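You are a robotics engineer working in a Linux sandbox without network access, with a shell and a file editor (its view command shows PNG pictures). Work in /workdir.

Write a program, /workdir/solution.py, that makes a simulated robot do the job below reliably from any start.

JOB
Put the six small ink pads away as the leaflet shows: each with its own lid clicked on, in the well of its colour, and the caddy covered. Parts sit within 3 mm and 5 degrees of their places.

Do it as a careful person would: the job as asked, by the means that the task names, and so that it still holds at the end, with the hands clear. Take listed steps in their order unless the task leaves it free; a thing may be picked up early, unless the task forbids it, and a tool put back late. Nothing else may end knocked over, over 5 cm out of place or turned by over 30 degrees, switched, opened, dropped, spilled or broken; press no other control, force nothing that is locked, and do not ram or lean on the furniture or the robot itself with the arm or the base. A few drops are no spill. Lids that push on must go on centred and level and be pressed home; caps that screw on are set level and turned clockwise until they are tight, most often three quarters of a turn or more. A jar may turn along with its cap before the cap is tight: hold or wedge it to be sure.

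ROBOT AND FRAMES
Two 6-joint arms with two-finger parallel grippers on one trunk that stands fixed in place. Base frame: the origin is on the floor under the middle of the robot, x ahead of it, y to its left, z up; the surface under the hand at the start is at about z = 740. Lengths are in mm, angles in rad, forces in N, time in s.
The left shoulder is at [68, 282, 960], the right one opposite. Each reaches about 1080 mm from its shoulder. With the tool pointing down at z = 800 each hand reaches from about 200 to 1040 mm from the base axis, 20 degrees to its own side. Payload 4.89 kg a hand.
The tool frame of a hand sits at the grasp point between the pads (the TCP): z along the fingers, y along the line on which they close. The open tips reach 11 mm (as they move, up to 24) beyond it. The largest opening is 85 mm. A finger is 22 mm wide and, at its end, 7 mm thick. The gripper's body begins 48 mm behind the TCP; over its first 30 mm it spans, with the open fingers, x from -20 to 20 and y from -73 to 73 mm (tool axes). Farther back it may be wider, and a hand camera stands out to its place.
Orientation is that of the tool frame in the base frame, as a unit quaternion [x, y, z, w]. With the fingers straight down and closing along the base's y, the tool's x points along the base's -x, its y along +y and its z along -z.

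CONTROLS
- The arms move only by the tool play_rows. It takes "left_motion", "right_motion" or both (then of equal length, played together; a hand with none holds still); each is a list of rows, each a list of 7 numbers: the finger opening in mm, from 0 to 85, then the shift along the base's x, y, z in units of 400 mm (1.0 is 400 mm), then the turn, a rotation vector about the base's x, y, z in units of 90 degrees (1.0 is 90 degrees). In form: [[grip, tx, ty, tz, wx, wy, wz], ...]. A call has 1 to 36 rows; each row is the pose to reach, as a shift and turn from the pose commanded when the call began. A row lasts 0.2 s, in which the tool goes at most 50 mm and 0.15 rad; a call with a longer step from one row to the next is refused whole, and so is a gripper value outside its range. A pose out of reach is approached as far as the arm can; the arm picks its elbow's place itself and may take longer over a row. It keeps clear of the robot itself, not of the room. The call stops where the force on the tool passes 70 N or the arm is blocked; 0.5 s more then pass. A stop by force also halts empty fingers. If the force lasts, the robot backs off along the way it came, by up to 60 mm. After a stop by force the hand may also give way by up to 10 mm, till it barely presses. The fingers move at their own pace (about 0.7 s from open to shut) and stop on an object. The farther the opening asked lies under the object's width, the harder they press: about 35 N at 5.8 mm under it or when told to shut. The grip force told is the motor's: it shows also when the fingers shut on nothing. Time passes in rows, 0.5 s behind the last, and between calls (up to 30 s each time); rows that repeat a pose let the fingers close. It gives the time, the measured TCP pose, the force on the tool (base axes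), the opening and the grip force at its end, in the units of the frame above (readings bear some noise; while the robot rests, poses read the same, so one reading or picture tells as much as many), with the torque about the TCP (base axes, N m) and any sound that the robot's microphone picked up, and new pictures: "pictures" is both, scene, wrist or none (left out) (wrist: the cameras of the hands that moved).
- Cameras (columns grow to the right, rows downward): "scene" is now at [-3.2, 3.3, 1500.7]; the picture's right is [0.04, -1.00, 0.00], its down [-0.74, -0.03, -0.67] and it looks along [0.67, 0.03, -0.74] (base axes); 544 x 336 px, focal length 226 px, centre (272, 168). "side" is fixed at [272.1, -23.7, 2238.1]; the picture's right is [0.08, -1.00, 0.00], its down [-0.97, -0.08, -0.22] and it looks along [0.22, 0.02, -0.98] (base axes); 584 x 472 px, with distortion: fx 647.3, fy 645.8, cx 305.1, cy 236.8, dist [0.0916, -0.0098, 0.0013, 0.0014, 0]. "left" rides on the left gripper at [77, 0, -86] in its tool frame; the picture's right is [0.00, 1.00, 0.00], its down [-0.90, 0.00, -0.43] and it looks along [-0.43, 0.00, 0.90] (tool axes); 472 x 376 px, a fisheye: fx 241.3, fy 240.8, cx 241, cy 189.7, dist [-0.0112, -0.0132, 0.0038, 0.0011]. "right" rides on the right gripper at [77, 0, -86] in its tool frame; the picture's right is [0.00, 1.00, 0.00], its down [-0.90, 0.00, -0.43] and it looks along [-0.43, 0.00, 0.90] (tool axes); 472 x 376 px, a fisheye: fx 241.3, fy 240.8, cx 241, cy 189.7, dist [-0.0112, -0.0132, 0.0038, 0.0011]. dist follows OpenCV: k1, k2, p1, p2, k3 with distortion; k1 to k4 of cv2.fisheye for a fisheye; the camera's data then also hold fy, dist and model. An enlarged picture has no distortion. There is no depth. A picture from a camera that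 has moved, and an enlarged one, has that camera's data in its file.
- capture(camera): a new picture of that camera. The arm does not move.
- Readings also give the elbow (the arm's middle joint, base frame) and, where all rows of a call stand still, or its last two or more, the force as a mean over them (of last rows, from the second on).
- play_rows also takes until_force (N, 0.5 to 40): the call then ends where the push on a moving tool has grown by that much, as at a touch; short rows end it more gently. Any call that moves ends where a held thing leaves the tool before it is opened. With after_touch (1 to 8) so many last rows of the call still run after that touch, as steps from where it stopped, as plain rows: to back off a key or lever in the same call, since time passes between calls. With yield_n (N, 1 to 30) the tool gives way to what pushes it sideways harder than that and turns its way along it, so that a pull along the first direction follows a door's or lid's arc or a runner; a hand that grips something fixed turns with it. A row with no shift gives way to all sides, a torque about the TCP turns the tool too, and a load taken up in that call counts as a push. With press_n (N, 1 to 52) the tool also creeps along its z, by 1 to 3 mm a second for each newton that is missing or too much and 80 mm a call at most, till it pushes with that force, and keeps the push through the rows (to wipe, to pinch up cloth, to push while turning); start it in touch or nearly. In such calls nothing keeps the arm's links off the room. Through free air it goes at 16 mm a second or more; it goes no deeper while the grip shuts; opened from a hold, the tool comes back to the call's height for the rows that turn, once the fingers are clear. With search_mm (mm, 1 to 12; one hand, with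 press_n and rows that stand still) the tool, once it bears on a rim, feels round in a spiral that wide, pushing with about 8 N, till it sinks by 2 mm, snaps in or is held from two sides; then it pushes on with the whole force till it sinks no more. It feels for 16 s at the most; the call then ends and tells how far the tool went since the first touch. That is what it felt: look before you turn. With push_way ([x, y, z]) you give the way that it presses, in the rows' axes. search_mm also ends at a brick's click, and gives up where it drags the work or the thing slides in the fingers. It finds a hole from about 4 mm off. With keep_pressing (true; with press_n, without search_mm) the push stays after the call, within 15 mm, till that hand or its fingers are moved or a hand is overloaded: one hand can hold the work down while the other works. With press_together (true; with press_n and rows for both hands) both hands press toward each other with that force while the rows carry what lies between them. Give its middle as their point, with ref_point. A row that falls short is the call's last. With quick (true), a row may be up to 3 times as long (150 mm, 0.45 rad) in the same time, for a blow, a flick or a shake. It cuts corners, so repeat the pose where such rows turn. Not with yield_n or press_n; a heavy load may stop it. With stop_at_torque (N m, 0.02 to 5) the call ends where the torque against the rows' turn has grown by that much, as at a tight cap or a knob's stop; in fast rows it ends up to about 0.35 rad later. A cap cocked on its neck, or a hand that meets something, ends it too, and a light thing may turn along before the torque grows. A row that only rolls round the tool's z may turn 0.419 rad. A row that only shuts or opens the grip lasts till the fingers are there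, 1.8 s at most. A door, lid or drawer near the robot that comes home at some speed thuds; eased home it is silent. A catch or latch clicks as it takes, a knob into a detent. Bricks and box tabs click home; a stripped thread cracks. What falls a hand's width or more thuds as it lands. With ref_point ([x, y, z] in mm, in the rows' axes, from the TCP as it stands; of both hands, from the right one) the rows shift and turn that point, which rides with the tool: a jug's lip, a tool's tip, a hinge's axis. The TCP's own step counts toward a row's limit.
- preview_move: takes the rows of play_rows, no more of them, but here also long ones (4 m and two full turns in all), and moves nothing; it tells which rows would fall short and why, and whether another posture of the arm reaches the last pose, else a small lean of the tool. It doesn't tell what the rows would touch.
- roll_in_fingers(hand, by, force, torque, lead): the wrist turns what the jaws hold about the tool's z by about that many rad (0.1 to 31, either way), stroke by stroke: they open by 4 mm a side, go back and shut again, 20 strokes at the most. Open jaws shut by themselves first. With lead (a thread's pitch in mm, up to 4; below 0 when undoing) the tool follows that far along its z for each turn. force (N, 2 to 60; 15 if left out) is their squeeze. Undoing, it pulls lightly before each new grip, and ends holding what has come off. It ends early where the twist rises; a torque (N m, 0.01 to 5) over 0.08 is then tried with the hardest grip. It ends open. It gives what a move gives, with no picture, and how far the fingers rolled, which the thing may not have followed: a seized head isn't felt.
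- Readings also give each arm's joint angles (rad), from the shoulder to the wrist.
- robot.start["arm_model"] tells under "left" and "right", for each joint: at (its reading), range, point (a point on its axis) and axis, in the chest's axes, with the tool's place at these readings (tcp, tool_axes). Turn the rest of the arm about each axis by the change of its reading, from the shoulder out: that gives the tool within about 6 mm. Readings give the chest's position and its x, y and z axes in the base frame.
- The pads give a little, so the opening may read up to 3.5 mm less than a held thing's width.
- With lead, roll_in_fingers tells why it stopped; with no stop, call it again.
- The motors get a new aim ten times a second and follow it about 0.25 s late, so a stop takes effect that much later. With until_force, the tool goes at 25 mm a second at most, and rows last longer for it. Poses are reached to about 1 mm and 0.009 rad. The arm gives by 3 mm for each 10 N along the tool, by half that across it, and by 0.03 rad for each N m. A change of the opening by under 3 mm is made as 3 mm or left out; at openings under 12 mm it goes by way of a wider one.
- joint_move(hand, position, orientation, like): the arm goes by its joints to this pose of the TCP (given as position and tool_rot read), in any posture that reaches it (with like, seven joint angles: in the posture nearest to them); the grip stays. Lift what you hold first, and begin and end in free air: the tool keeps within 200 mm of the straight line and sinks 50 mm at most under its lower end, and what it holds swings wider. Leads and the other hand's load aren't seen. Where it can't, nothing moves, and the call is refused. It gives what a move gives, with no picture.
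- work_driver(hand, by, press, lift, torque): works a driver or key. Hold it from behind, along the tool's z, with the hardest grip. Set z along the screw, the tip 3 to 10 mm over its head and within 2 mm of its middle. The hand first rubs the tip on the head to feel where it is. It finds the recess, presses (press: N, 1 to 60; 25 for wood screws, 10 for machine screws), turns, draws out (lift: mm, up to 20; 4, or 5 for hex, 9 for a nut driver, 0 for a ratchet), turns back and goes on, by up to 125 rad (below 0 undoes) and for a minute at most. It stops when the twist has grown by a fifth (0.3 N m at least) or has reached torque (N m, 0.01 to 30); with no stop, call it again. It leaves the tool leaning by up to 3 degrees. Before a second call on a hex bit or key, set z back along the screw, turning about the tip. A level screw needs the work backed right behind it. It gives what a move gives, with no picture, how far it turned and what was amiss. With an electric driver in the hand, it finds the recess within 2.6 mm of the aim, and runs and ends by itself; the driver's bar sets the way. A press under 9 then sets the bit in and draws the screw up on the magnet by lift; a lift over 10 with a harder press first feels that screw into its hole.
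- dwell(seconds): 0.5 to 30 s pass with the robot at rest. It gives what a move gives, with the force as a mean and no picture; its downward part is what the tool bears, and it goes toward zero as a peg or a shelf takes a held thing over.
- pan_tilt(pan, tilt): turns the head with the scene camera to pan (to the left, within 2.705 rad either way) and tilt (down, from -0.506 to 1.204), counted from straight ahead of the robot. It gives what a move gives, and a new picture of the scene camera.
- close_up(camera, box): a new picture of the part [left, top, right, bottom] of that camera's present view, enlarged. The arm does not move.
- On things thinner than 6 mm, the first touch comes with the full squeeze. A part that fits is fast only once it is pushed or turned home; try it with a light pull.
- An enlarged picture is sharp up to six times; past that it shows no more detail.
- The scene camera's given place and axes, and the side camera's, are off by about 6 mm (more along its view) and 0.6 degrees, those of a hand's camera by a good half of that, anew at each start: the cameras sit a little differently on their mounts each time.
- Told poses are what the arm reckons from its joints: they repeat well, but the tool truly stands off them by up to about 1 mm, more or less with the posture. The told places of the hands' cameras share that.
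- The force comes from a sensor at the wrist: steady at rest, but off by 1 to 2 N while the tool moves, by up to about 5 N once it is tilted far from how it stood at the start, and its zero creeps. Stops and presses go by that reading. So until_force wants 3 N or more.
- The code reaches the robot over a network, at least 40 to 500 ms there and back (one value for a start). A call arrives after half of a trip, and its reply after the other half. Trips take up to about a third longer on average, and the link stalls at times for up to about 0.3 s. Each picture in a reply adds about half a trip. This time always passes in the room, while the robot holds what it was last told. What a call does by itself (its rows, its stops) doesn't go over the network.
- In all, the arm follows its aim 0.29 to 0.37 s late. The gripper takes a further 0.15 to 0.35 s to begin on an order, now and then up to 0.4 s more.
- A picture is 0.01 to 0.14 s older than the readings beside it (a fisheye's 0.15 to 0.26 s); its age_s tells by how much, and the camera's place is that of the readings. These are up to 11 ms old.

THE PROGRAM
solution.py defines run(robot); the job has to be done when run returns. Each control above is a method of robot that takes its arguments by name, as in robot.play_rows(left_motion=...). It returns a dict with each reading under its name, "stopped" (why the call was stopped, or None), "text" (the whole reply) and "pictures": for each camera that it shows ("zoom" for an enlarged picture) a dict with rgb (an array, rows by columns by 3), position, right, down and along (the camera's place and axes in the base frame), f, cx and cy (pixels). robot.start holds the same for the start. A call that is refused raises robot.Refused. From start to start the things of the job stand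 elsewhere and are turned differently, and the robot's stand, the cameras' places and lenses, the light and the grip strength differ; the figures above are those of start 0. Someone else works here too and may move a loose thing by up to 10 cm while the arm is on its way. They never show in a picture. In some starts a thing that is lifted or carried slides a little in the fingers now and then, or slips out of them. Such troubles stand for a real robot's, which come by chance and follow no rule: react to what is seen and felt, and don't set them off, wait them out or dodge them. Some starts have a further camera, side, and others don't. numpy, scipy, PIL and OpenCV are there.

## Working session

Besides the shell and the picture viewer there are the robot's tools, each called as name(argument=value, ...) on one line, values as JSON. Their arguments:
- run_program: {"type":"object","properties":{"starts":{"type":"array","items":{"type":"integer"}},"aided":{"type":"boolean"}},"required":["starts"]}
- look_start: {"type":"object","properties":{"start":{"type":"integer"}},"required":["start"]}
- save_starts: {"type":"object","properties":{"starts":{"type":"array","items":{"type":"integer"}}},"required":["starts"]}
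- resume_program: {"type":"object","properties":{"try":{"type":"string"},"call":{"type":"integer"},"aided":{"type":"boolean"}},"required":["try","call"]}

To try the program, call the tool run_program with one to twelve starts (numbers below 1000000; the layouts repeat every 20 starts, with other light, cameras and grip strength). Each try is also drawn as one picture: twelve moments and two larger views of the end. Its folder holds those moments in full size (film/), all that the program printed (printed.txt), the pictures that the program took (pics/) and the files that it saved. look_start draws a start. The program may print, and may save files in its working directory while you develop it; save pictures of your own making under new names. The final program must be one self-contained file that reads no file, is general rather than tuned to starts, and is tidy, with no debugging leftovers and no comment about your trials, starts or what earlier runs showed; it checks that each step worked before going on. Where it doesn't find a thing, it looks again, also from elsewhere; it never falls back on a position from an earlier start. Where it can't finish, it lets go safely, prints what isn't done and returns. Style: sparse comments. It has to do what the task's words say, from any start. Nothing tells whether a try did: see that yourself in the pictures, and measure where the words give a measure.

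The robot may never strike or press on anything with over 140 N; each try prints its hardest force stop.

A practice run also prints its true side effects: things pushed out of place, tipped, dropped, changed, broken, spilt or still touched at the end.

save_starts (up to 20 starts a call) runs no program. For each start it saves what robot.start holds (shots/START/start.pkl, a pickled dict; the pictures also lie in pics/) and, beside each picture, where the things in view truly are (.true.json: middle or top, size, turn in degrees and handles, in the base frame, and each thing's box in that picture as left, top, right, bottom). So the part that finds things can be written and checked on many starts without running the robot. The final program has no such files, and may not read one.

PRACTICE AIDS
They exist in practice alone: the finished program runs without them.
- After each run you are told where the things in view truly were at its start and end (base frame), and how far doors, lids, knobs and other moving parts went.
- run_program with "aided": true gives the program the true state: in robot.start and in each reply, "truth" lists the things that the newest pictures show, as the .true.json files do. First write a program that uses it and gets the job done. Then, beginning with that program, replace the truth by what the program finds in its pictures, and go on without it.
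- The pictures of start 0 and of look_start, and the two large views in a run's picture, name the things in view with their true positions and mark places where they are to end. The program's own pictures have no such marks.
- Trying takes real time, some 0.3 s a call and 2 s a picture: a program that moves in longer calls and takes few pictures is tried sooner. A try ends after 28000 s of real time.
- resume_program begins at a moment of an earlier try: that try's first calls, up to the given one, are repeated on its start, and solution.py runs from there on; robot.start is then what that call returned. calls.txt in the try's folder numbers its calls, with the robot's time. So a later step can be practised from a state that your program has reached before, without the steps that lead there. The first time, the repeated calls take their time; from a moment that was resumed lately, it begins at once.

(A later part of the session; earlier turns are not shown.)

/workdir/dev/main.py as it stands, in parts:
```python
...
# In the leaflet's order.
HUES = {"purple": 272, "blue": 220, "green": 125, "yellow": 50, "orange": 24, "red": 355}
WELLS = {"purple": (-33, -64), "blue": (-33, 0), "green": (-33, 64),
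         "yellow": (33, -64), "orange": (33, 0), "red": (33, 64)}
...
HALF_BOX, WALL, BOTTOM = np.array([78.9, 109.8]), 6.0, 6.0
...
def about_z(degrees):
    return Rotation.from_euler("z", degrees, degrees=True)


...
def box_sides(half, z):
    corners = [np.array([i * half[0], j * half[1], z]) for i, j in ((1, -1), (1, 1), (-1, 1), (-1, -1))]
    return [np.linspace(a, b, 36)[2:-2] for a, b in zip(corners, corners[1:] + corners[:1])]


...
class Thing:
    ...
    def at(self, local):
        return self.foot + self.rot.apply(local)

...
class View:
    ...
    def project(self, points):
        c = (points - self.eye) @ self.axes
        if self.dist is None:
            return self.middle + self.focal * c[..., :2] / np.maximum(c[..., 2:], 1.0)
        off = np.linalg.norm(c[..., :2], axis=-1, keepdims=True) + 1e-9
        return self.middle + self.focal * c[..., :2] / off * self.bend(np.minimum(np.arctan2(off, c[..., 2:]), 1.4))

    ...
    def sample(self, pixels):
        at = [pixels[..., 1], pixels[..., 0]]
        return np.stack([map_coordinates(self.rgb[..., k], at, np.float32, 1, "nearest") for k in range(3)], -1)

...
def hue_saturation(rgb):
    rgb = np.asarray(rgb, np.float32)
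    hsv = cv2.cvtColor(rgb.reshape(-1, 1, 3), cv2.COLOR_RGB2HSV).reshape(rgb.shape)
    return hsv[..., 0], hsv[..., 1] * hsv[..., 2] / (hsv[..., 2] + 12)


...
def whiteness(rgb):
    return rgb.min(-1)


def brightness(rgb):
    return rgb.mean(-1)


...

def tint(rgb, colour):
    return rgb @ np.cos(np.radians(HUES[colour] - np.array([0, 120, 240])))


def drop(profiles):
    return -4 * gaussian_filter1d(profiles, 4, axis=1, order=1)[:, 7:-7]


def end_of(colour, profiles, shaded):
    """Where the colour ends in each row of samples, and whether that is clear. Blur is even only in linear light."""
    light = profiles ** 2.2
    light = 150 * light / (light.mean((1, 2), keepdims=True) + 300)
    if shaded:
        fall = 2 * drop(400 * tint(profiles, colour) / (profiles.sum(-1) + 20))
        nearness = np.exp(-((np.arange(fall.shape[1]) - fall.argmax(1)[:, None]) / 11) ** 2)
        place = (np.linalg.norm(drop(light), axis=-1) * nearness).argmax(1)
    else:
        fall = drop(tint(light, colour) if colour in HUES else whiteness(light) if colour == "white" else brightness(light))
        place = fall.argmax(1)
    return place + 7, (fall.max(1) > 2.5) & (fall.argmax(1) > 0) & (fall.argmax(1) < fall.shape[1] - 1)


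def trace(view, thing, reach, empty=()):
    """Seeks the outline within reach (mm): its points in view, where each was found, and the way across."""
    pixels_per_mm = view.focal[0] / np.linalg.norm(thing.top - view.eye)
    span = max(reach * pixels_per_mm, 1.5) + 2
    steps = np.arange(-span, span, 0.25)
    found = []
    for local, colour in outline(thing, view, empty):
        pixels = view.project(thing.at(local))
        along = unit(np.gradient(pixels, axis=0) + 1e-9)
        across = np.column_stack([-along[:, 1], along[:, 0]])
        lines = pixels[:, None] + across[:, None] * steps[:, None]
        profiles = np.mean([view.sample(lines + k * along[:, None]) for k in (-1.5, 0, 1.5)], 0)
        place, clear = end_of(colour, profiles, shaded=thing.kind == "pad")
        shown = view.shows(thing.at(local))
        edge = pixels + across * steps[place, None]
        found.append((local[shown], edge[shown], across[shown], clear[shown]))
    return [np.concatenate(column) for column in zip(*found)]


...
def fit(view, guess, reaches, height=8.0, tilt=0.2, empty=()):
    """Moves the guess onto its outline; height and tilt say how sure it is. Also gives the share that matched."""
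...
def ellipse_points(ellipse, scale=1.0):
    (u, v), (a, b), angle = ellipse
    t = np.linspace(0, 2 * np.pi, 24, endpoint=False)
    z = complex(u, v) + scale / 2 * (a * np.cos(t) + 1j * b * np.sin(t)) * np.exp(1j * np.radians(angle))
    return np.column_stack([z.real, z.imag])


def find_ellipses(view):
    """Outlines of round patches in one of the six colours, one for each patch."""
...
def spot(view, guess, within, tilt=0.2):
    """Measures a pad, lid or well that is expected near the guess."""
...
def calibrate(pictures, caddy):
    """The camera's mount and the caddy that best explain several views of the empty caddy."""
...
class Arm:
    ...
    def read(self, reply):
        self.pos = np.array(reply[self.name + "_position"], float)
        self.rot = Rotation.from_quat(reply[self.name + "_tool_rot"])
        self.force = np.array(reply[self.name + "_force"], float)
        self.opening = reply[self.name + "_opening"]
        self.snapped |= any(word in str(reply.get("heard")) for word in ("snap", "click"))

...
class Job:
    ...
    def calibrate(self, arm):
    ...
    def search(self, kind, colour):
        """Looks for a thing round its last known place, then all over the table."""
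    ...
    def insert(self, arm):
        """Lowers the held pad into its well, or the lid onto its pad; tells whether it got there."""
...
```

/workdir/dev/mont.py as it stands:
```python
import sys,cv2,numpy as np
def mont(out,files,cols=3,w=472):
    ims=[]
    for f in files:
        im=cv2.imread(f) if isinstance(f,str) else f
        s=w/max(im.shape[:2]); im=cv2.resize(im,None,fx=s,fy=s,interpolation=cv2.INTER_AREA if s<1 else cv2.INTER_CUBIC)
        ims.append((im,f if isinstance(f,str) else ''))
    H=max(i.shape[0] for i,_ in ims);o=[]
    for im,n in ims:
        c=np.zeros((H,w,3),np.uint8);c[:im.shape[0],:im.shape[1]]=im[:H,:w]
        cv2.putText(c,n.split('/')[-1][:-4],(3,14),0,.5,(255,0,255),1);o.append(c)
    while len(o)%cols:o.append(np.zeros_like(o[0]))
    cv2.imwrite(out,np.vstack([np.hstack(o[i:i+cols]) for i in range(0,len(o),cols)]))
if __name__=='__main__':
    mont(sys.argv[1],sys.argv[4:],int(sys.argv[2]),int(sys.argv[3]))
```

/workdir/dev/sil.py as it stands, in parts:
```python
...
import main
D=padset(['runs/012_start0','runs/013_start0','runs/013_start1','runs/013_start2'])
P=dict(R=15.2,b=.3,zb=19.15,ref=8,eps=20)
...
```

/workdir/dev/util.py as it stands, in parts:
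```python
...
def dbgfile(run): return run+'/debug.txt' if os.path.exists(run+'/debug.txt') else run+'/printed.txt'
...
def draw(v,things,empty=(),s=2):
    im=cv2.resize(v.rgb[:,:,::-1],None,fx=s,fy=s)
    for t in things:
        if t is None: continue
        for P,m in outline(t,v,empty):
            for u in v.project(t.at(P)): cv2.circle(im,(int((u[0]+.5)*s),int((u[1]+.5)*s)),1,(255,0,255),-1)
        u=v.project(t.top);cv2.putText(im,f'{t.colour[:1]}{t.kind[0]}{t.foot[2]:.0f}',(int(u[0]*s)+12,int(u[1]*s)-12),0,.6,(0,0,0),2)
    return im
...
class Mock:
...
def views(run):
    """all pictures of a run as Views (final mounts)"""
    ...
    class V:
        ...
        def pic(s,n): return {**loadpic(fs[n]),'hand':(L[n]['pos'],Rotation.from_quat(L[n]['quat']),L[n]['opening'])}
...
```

View /tmp/m.png

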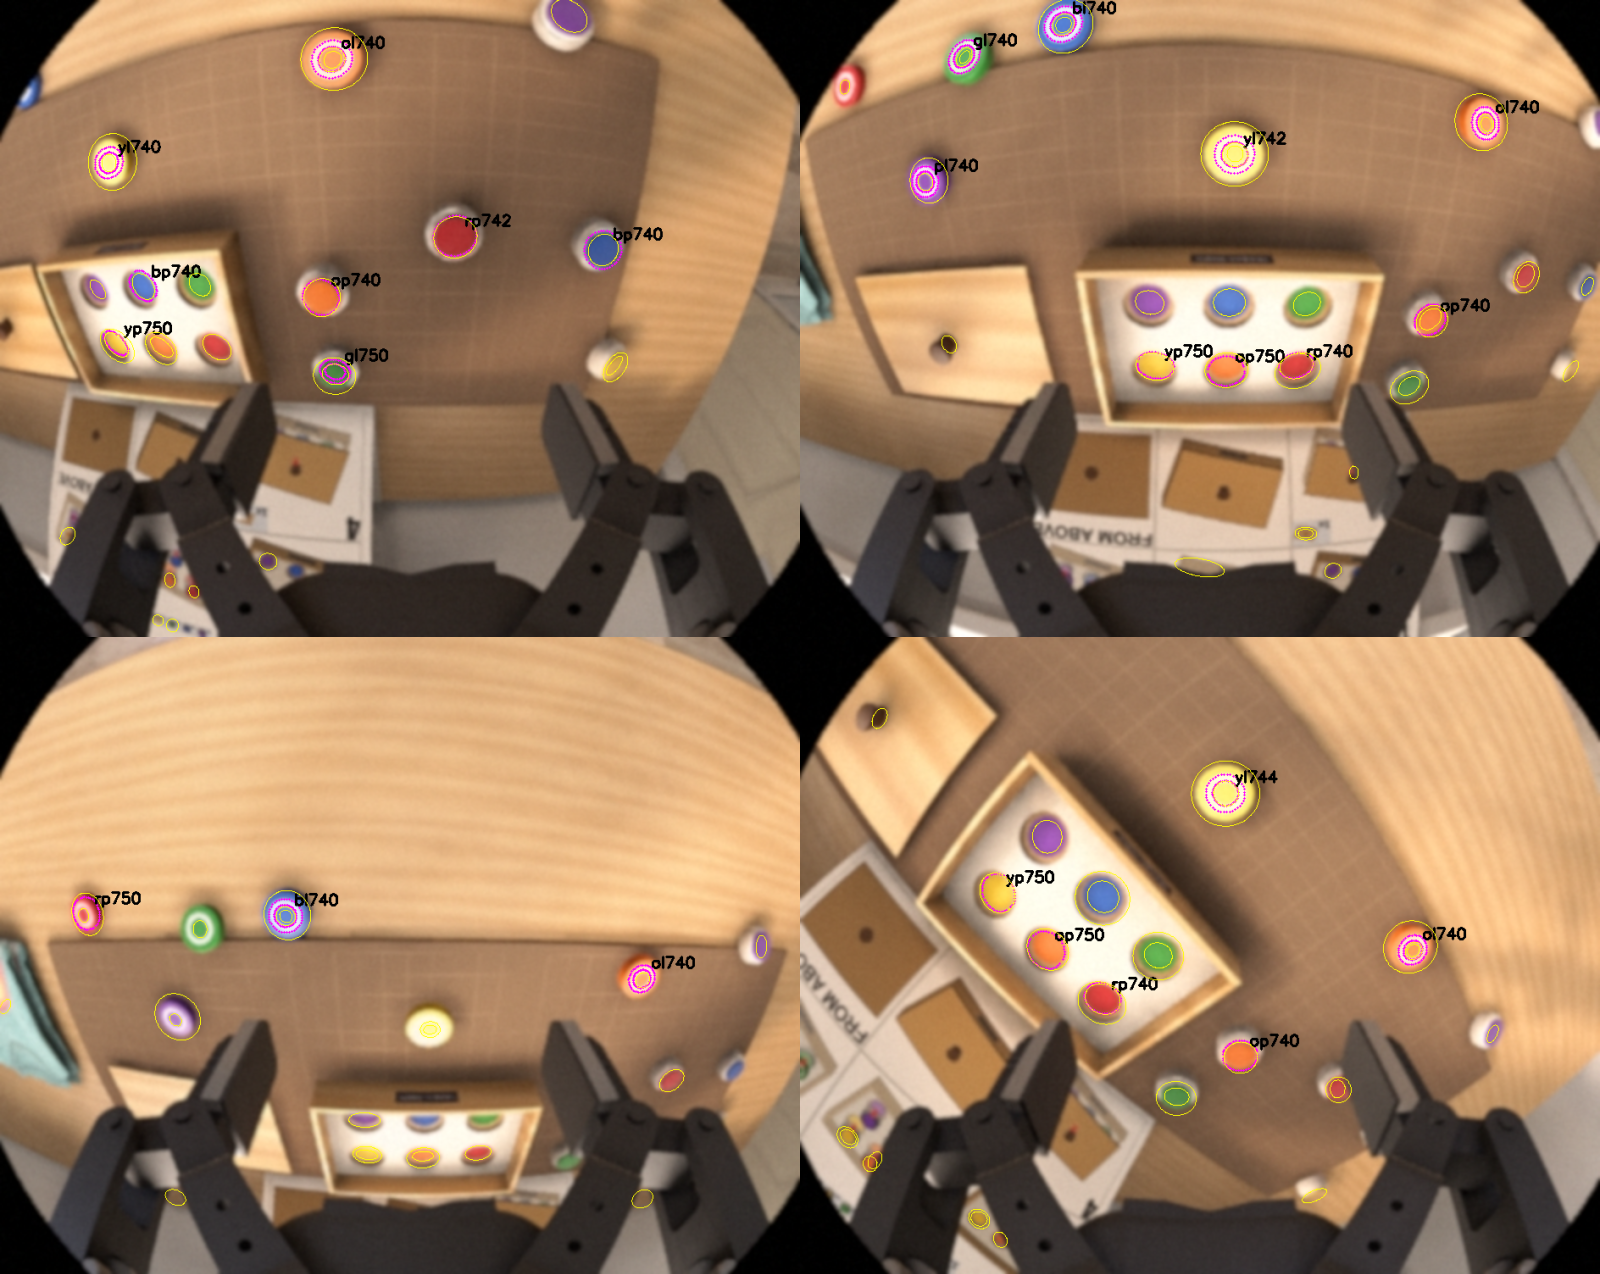

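```bash
cd /workdir && cat > dev/touchstat.py <<'E'
import re,sys,glob,numpy as np
np.set_printoptions(precision=2,suppress=True,linewidth=200)
A=lambda s:np.array(s.split(),float)
for R in sorted(sum((glob.glob(a) for a in sys.argv[1:]),[])):
    o={'pad':[],'lid':[]};first=False
    for l in open(R+'/debug.txt'):
        r=re.match(r'(\w*) (pad|lid|cover)$',l)
        if r: kind=r[2];col=r[1]
        r=re.search(r'in hand \[(.*?)\] tilt (\S+) -> \[(.*?)\]',l)
        if r: h=A(r[3])
        r=re.search(r'target off \[(.*?)\](?: -> \[(.*?)\])?',l)
        if r: t0=A(r[1]);t1=A(r[2] or r[1]);first=True
        r=re.search(r'touch \[(.*?)\].* (left|right)',l)
        if r and first and kind!='cover':
            first=False;t=A(r[1]);o[kind].append(f"{col[0]}{r[2][0].upper()} {t[2]+t1[2]-t0[2]:4.1f}(h{h[2]:4.1f} t{t0[2]:4.1f})")
    for k in o: print(R[5:],k,' '.join(o[k]))
E
python dev/touchstat.py 'runs/014*'
```

```text
014_start1 pad pR -0.4(h-0.0 t 0.8) bL -0.6(h-0.9 t-0.2) gL -0.8(h-1.0 t-0.1) yL -0.2(h-0.8 t-0.2) oL -0.9(h-1.3 t-0.2) rL -1.2(h-1.1 t 0.2)
014_start1 lid pL  2.1(h-0.9 t-1.5) bR  2.0(h 0.0 t-0.1) gR  1.7(h 1.0 t-0.3) yR  1.1(h-0.2 t 0.3) oL  1.7(h-0.7 t-0.9) rL  1.6(h-1.3 t-1.1)
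014_start2 pad pL -0.8(h-0.6 t 0.0) bL -0.6(h-1.0 t-0.2) gL -1.0(h-0.4 t 0.6) yL -0.4(h-0.6 t-0.1) oL -0.8(h-0.7 t-0.1) rL -2.5(h-0.1 t 2.0)
014_start2 lid pR  1.1(h-0.3 t-0.2) bR  1.2(h-0.4 t-0.1) gR  1.4(h-0.5 t-0.2) yR  1.5(h-0.4 t-0.1) oR  1.9(h 0.8 t-0.3) rR  1.4(h 0.9 t-0.2)
014_start3 pad pL  1.9(h 0.8 t 1.5) bL  1.5(h 1.3 t 1.6) gL  0.8(h 0.7 t 1.7) yL  1.3(h 0.7 t 1.5) oL  1.3(h 0.8 t 2.2) rL -0.6(h 0.9 t 3.4)
014_start3 lid pL  1.5(h 0.8 t 0.8) bL  1.2(h 0.9 t 0.9) gL  1.5(h 0.9 t 0.6) yL  1.2(h 0.2 t 1.0) oL  1.7(h 0.9 t 0.9) oL  1.9(h 0.2 t 1.0) oL  1.5(h-0.1 t 1.1) oL  3.7(h-0.3 t 0.9) oL  1.2(h-0.0 t 0.9) rR  1.4(h-0.0 t-0.6)
014_start4 pad pR -0.0(h 0.6 t 0.9) bL  0.3(h-0.2 t-0.1) gL -0.9(h-0.8 t 0.4) yL  0.6(h 0.3 t-0.1) oL -1.2(h-1.0 t 0.5) rL -1.8(h-0.8 t 1.4)
014_start4 lid pR  2.0(h-0.2 t-0.5) bR  1.5(h-0.5 t-0.5) gR  1.8(h-0.3 t-0.5) yR  1.5(h 0.1 t 0.1) oR  1.5(h 0.7 t 0.0) rR  1.7(h-0.1 t-0.1)
014_start5 pad 
014_start5 lid 
014_start6 pad pL -0.2(h-0.6 t-0.6) bL -0.5(h-1.1 t-0.4) gL -0.7(h-0.9 t-0.2) yL -0.5(h-1.1 t-0.7) oL -0.9(h-1.2 t-0.2) rL -1.5(h-1.5 t 0.0)
014_start6 lid pL  2.0(h-0.9 t-1.6) bL  1.6(h-1.2 t-1.4) gL  1.7(h-1.2 t-1.6) yL  1.2(h-1.4 t-1.1) oL  1.4(h-1.3 t-1.3) rR  1.4(h-0.0 t 0.3)
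```

```bash
cd /workdir && grep -A6 "^red pad" runs/014_start2/debug.txt; grep -A6 "^red pad" runs/014_start3/debug.txt; python - <<'E'
import sys; sys.path.insert(0,'dev')
from util import *
ims=[]
for s,c in ((2,[770,0,754.4]),(3,[822,0,753.9])):
    R=f'runs/014_start{s}';V=views(R)
    txt=open(R+'/debug.txt').read();n=int(re.search(r'red pad\n.*?\[(\d+)\]\s+in hand',txt,re.S)[1])
    v=V[n];t=spot(v,Thing('well','red',np.add(c,[33,64,0])),25,tilt=1e-4);print(t.foot)
    u=v.project(t.top);S=6
    im=draw(v,[t],s=S);x,y=(u*S).astype(int);ims.append(im[max(y-400,0):y+400,max(x-400,0):x+400])
mont('/tmp/m.png',ims,2,800)
E
```

```text
red pad
   [38]   saw red pad at [715.4 432.7 747.3] tilt 22.4 hue 356
   shut 40.0
   [39]   standing [715.17 432.82 747.48]
   [40]   in hand [ 0.92  0.67 -0.29] tilt 0.2 -> [ 0.58  0.62 -0.09]
   target off [-1.23  0.21  1.98] -> [-1.23  0.21  1.98]
   touch [ 0.51  0.52 -2.52] for [0. 0.] yaw 0 left
red pad
   [38]   saw red pad at [835.1 422.4 748.1] tilt 0.3 hue 358
   shut 39.4
   [39]   standing [835.07 423.24 748.11]
   [40]   in hand [-0.02  0.99  0.94] tilt 0.5 -> [0.06 1.06 0.9 ]
   target off [-0.61  0.21  3.37] -> [-0.61  0.21  3.37]
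   touch [ 0.77 -0.12 -0.56] for [0. 0.] yaw 0 left
[801.59  64.63 756.91]
[853.47  64.77 756.33]
```

View /tmp/m.png

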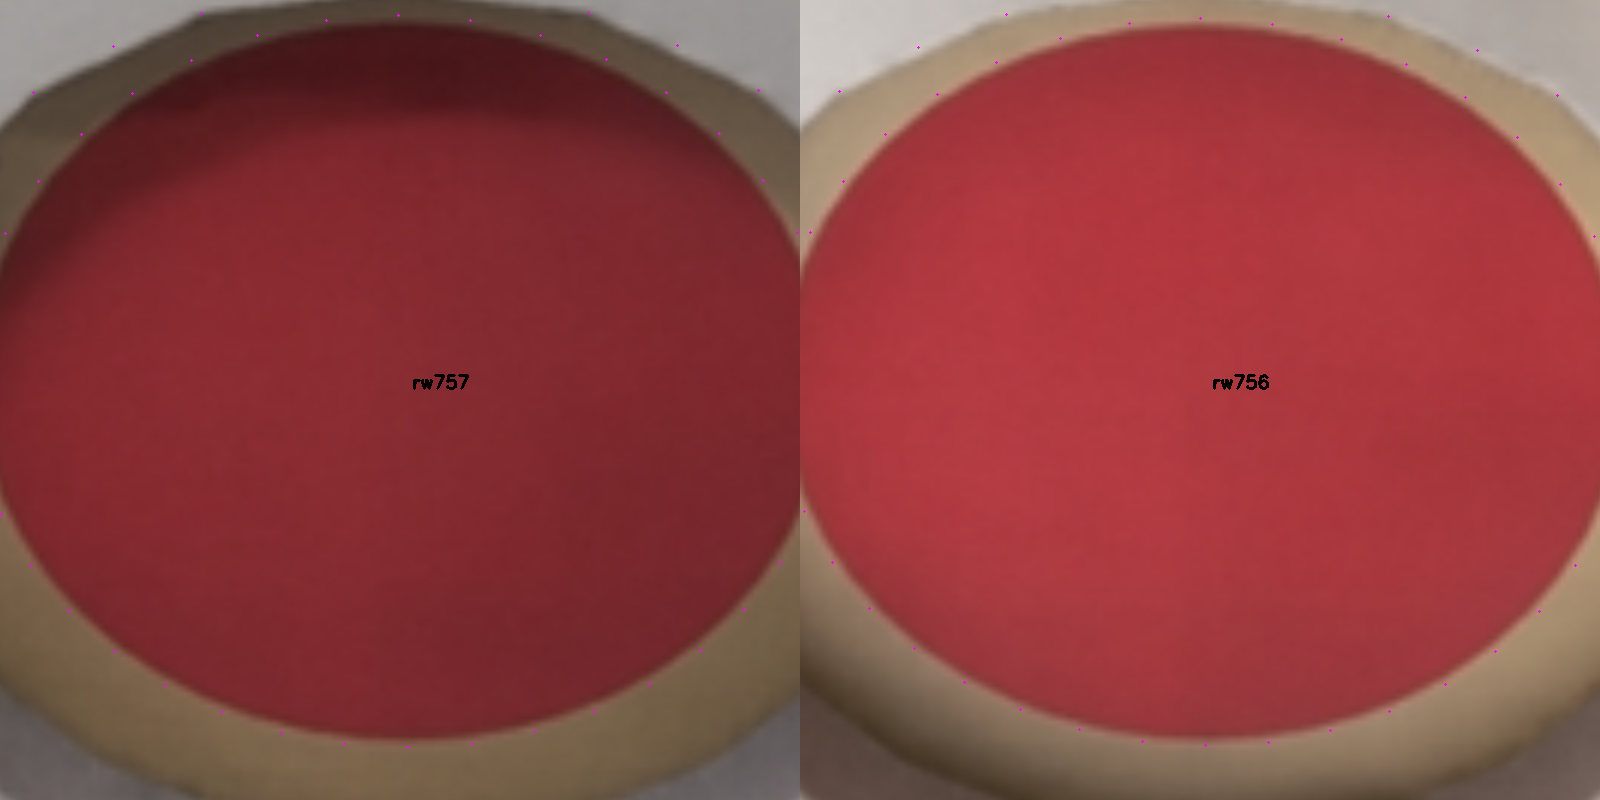

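```bash
cd /workdir && cat > /tmp/t4.py <<'E'
import sys; sys.path.insert(0,'dev')
from util import *
import main
D=[]
for R in sorted(glob.glob('runs/014*')):
    txt=open(R+'/debug.txt').read()
    m=re.search(r'caddy \[(.*?)\] (\S+)',txt)
    if not m: continue
    V=views(R);c=Thing('caddy','',np.array(m[1].split(),float),about_z(float(m[2])))
    for col in HUES:
        n=int(re.search(col+r' pad\n.*?\[(\d+)\]\s+in hand',txt,re.S)[1])
        D.append((R,col,V[n],Thing('well',col,c.at([*WELLS[col],0]))))
e0=main.end_of
def ev(f):
    main.end_of=f;o=[]
    for R,col,v,t in D:
        u,s=fit(v,t,(3,1.5,.8,.5),tilt=1e-4);o.append([u.foot[2]-754,s])
    o=np.array(o).reshape(-1,6,2);print(o[...,0]);print('col',(o[...,0]-o[...,0].mean(1,keepdims=True)).mean(0),'share',o[...,1].min(0),'mean',o[...,0].mean())
ev(e0)
ev(lambda c,p,shaded:e0(c,p,c in HUES))
E
python /tmp/t4.py
```

```text
[[ 1.8   0.79  0.94  0.88  0.8   1.09]
 [ 0.94  0.78  1.48  0.86  0.86  2.87]
 [ 0.47  0.53  0.64  0.48  1.13  2.29]
 [ 1.34  0.27  0.82  0.39  0.91  1.84]
 [ 0.04  0.14  0.38 -0.15  0.38  0.57]]
col [ 0.03 -0.38 -0.04 -0.39 -0.07  0.85] share [0.95 0.93 0.9  0.96 0.95 0.6 ] mean 0.8850080206102423
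[[ 1.47  0.42  0.13  0.63  0.17 -0.16]
 [ 0.47  0.5   0.51  0.78  0.39  0.04]
 [ 0.1   0.1  -0.07  0.31  0.55  0.04]
 [ 0.88 -0.04 -0.02  0.25  0.09  0.18]
 [-0.32 -0.2  -0.37 -0.3  -0.31 -0.74]]
col [ 0.34 -0.03 -0.15  0.15 -0.01 -0.31] share [0.9  0.91 0.91 0.94 0.94 0.9 ] mean 0.18272314008493898
```

```bash
cd /workdir && python - <<'E'
import sys; sys.path.insert(0,'dev')
from util import *
for R in sorted(glob.glob('runs/014*')):
    o={}
    for c,k,h in re.findall(r'saw (\w+) (\w+) at .* hue (\d+)',open(R+'/debug.txt').read()): o.setdefault(c,set()).add(int(h))
    print(R,{c:(min(v),max(v)) for c,v in o.items()})
V=views('runs/014_start5')
for n in (1,2,6):
    v=V[n];print(n,[(np.round(e[0]).tolist(),np.median(v.sample(ellipse_points(e,.5)),0).round().tolist(),int(hue_saturation(np.median(v.sample(ellipse_points(e,.5)),0))[0])) for e in find_ellipses(v) if e[0][1]<240 and hue_saturation(np.median(v.sample(ellipse_points(e,.5)),0))[0]<70])
E
```

```text
runs/014_start1 {'purple': (266, 270), 'blue': (220, 221), 'green': (120, 127), 'yellow': (47, 50), 'orange': (22, 23), 'red': (359, 359)}
runs/014_start2 {'purple': (265, 269), 'blue': (223, 225), 'green': (126, 127), 'yellow': (45, 47), 'orange': (20, 20), 'red': (356, 356)}
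runs/014_start3 {'purple': (267, 269), 'blue': (222, 224), 'green': (126, 127), 'yellow': (44, 51), 'orange': (21, 22), 'red': (356, 358)}
runs/014_start4 {'purple': (266, 269), 'blue': (220, 222), 'green': (123, 124), 'yellow': (47, 58), 'orange': (22, 24), 'red': (358, 359)}
runs/014_start5 {}
runs/014_start6 {'purple': (271, 271), 'blue': (222, 223), 'green': (121, 122), 'yellow': (45, 47), 'orange': (21, 22), 'red': (0, 359)}
1 [([268.0, 139.0], [172.0, 49.0, 49.0], 0), ([127.0, 204.0], [211.0, 72.0, 68.0], 1), ([66.0, 95.0], [255.0, 251.0, 201.0], 55), ([189.0, 175.0], [243.0, 124.0, 57.0], 21), ([195.0, 34.0], [254.0, 165.0, 100.0], 25), ([94.0, 205.0], [242.0, 139.0, 80.0], 21), ([68.0, 203.0], [244.0, 194.0, 70.0], 42), ([362.0, 216.0], [207.0, 162.0, 78.0], 38), ([68.0, 203.0], [233.0, 183.0, 78.0], 40), ([95.0, 204.0], [254.0, 141.0, 72.0], 22), ([64.0, 95.0], [254.0, 247.0, 148.0], 55), ([196.0, 34.0], [255.0, 236.0, 218.0], 29), ([362.0, 215.0], [214.0, 166.0, 78.0], 39), ([196.0, 34.0], [254.0, 163.0, 99.0], 25)]
2 [([292.0, 215.0], [218.0, 68.0, 64.0], 1), ([428.0, 163.0], [196.0, 80.0, 78.0], 1), ([209.0, 216.0], [251.0, 202.0, 71.0], 43), ([251.0, 218.0], [252.0, 142.0, 79.0], 21), ([256.0, 90.0], [255.0, 251.0, 223.0], 52), ([372.0, 189.0], [246.0, 131.0, 68.0], 21), ([404.0, 72.0], [251.0, 169.0, 104.0], 26), ([256.0, 91.0], [255.0, 243.0, 133.0], 54), ([293.0, 218.0], [196.0, 74.0, 67.0], 3), ([401.0, 71.0], [254.0, 208.0, 172.0], 25), ([26.0, 51.0], [238.0, 97.0, 96.0], 0), ([404.0, 73.0], [254.0, 168.0, 100.0], 26), ([427.0, 162.0], [199.0, 76.0, 75.0], 0), ([87.0, 202.0], [61.0, 36.0, 19.0], 24), ([371.0, 188.0], [248.0, 131.0, 67.0], 21), ([454.0, 218.0], [209.0, 162.0, 103.0], 33), ([256.0, 90.0], [255.0, 244.0, 133.0], 54)]
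6 [([178.0, 213.0], [219.0, 66.0, 63.0], 1), ([116.0, 150.0], [250.0, 198.0, 64.0], 43), ([145.0, 184.0], [254.0, 138.0, 67.0], 22), ([250.0, 92.0], [255.0, 253.0, 223.0], 56), ([251.0, 92.0], [255.0, 244.0, 124.0], 55), ([177.0, 215.0], [202.0, 70.0, 64.0], 2), ([361.0, 184.0], [250.0, 164.0, 97.0], 26), ([359.0, 182.0], [254.0, 211.0, 175.0], 27), ([361.0, 184.0], [252.0, 162.0, 92.0], 26), ([46.0, 47.0], [69.0, 42.0, 22.0], 25)]
```

```bash
cd /workdir && python - <<'E'
s=open('dev/main.py').read()
old=s[s.index('def tint('):s.index('def trace(')]
s=s.replace(old,'''def drop(profiles):
    return -4 * gaussian_filter1d(profiles, 4, axis=1, order=1)[:, 7:-7]


def end_of(colour, profiles):
    """Where the colour ends in each row of samples, and whether that is clear."""
    light = profiles ** 2.2  # blur is even only in linear light
    light = 150 * light / (light.mean((1, 2), keepdims=True) + 300)
    if colour in HUES:
        tint = profiles @ np.cos(np.radians(HUES[colour] - np.array([0, 120, 240])))
        fall = drop(800 * tint / (profiles.sum(-1) + 20))
        nearness = np.exp(-((np.arange(fall.shape[1]) - fall.argmax(1)[:, None]) / 11) ** 2)
        place = (np.linalg.norm(drop(light), axis=-1) * nearness).argmax(1)
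    else:
        fall = drop(whiteness(light) if colour == "white" else brightness(light))
        place = fall.argmax(1)
    return place + 7, (fall.max(1) > 2.5) & (fall.argmax(1) > 0) & (fall.argmax(1) < fall.shape[1] - 1)


''').replace('end_of(colour, profiles, shaded=thing.kind == "pad")','end_of(colour, profiles)')
s=s.replace('{"purple": 272, "blue": 220, "green": 125, "yellow": 50, "orange": 24, "red": 355}','{"purple": 268, "blue": 222, "green": 124, "yellow": 47, "orange": 21, "red": 357}')
open('dev/main.py','w').write(s)
E
cat > /tmp/t5.py <<'E'
import sys; sys.path.insert(0,'dev')
from util import *
import main
D=[]
for R in sorted(glob.glob('runs/014*'))+['runs/013_start0','runs/013_start1','runs/013_start2']:
    txt=open(dbgfile(R)).read()
    for n,a,c,y,s in re.findall(r'\[(\d+)\](\w+) mount .*? caddy \[(.*?)\] (\S+) share (\S+)',txt):
        if float(s)>.55:
            V=views(R);D.append((R,a,[V.pic(k) for k in range(int(n)-4,int(n)+1)],Thing('caddy','',np.array(c.split(),float),about_z(float(y)))))
o0=main.outline
def inner(w):
    def f(thing,view,empty=()):
        e=o0(thing,view,empty)
        if thing.kind=='caddy': e=e+[(s[::-1],'light') for s in box_sides(HALF_BOX-w,34.8)]
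        return e
    return f
for name,f in (('outer',o0),('inner6',inner(6))):
    main.outline=f
    o=[]
    for R,a,P,c in D:
        m,k,s=calibrate(P,replace(c,foot=c.foot+[3,-2,0]));o.append([c.foot[2]-754,k.foot[2]-754,k.yaw,k.tilt,s])
    print(name);print(np.array(o).T)
E
time python /tmp/t5.py
```

```text
outer
[[ 0.2   1.    0.4   0.9  -0.1  -1.   -0.5   0.4  -0.5   0.6   0.2   0.1   0.    0.2   0.    0.6 ]
 [ 0.21  1.02  0.37  0.96 -0.12 -1.1  -0.51  0.34 -0.52  0.56  0.08  0.04 -0.05  0.17  0.09  0.58]
 [-0.15  0.26 -0.02  0.01  0.32  0.39 -0.07 -0.25  0.89  0.72 -0.3  -0.09 -0.16  0.2  -2.15 -2.09]
 [ 0.15  0.09  0.03  0.04  0.13  0.07  0.11  0.14  0.17  0.22  0.19  0.19  0.1   0.05  0.01  0.02]
 [ 0.91  0.92  0.91  0.92  0.94  0.91  0.94  0.91  0.94  0.94  0.89  0.88  0.91  0.87  0.86  0.92]]
inner6
[[ 0.2   1.    0.4   0.9  -0.1  -1.   -0.5   0.4  -0.5   0.6   0.2   0.1   0.    0.2   0.    0.6 ]
 [ 0.27  1.09  0.45  1.05 -0.06 -1.08 -0.44  0.34 -0.47  0.62  0.14  0.05 -0.08  0.21  0.12  0.64]
 [-0.15  0.25 -0.02 -0.01  0.31  0.36 -0.06 -0.24  0.89  0.72 -0.29 -0.09 -0.19  0.16 -2.15 -2.08]
 [ 0.14  0.11  0.04  0.06  0.14  0.1   0.13  0.16  0.17  0.23  0.17  0.19  0.11  0.04  0.04  0.05]
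 [ 0.88  0.91  0.88  0.9   0.92  0.88  0.92  0.88  0.92  0.91  0.87  0.88  0.89  0.87  0.85  0.9 ]]
real	0m20.651s
user	0m38.803s
sys	0m0.231s
```

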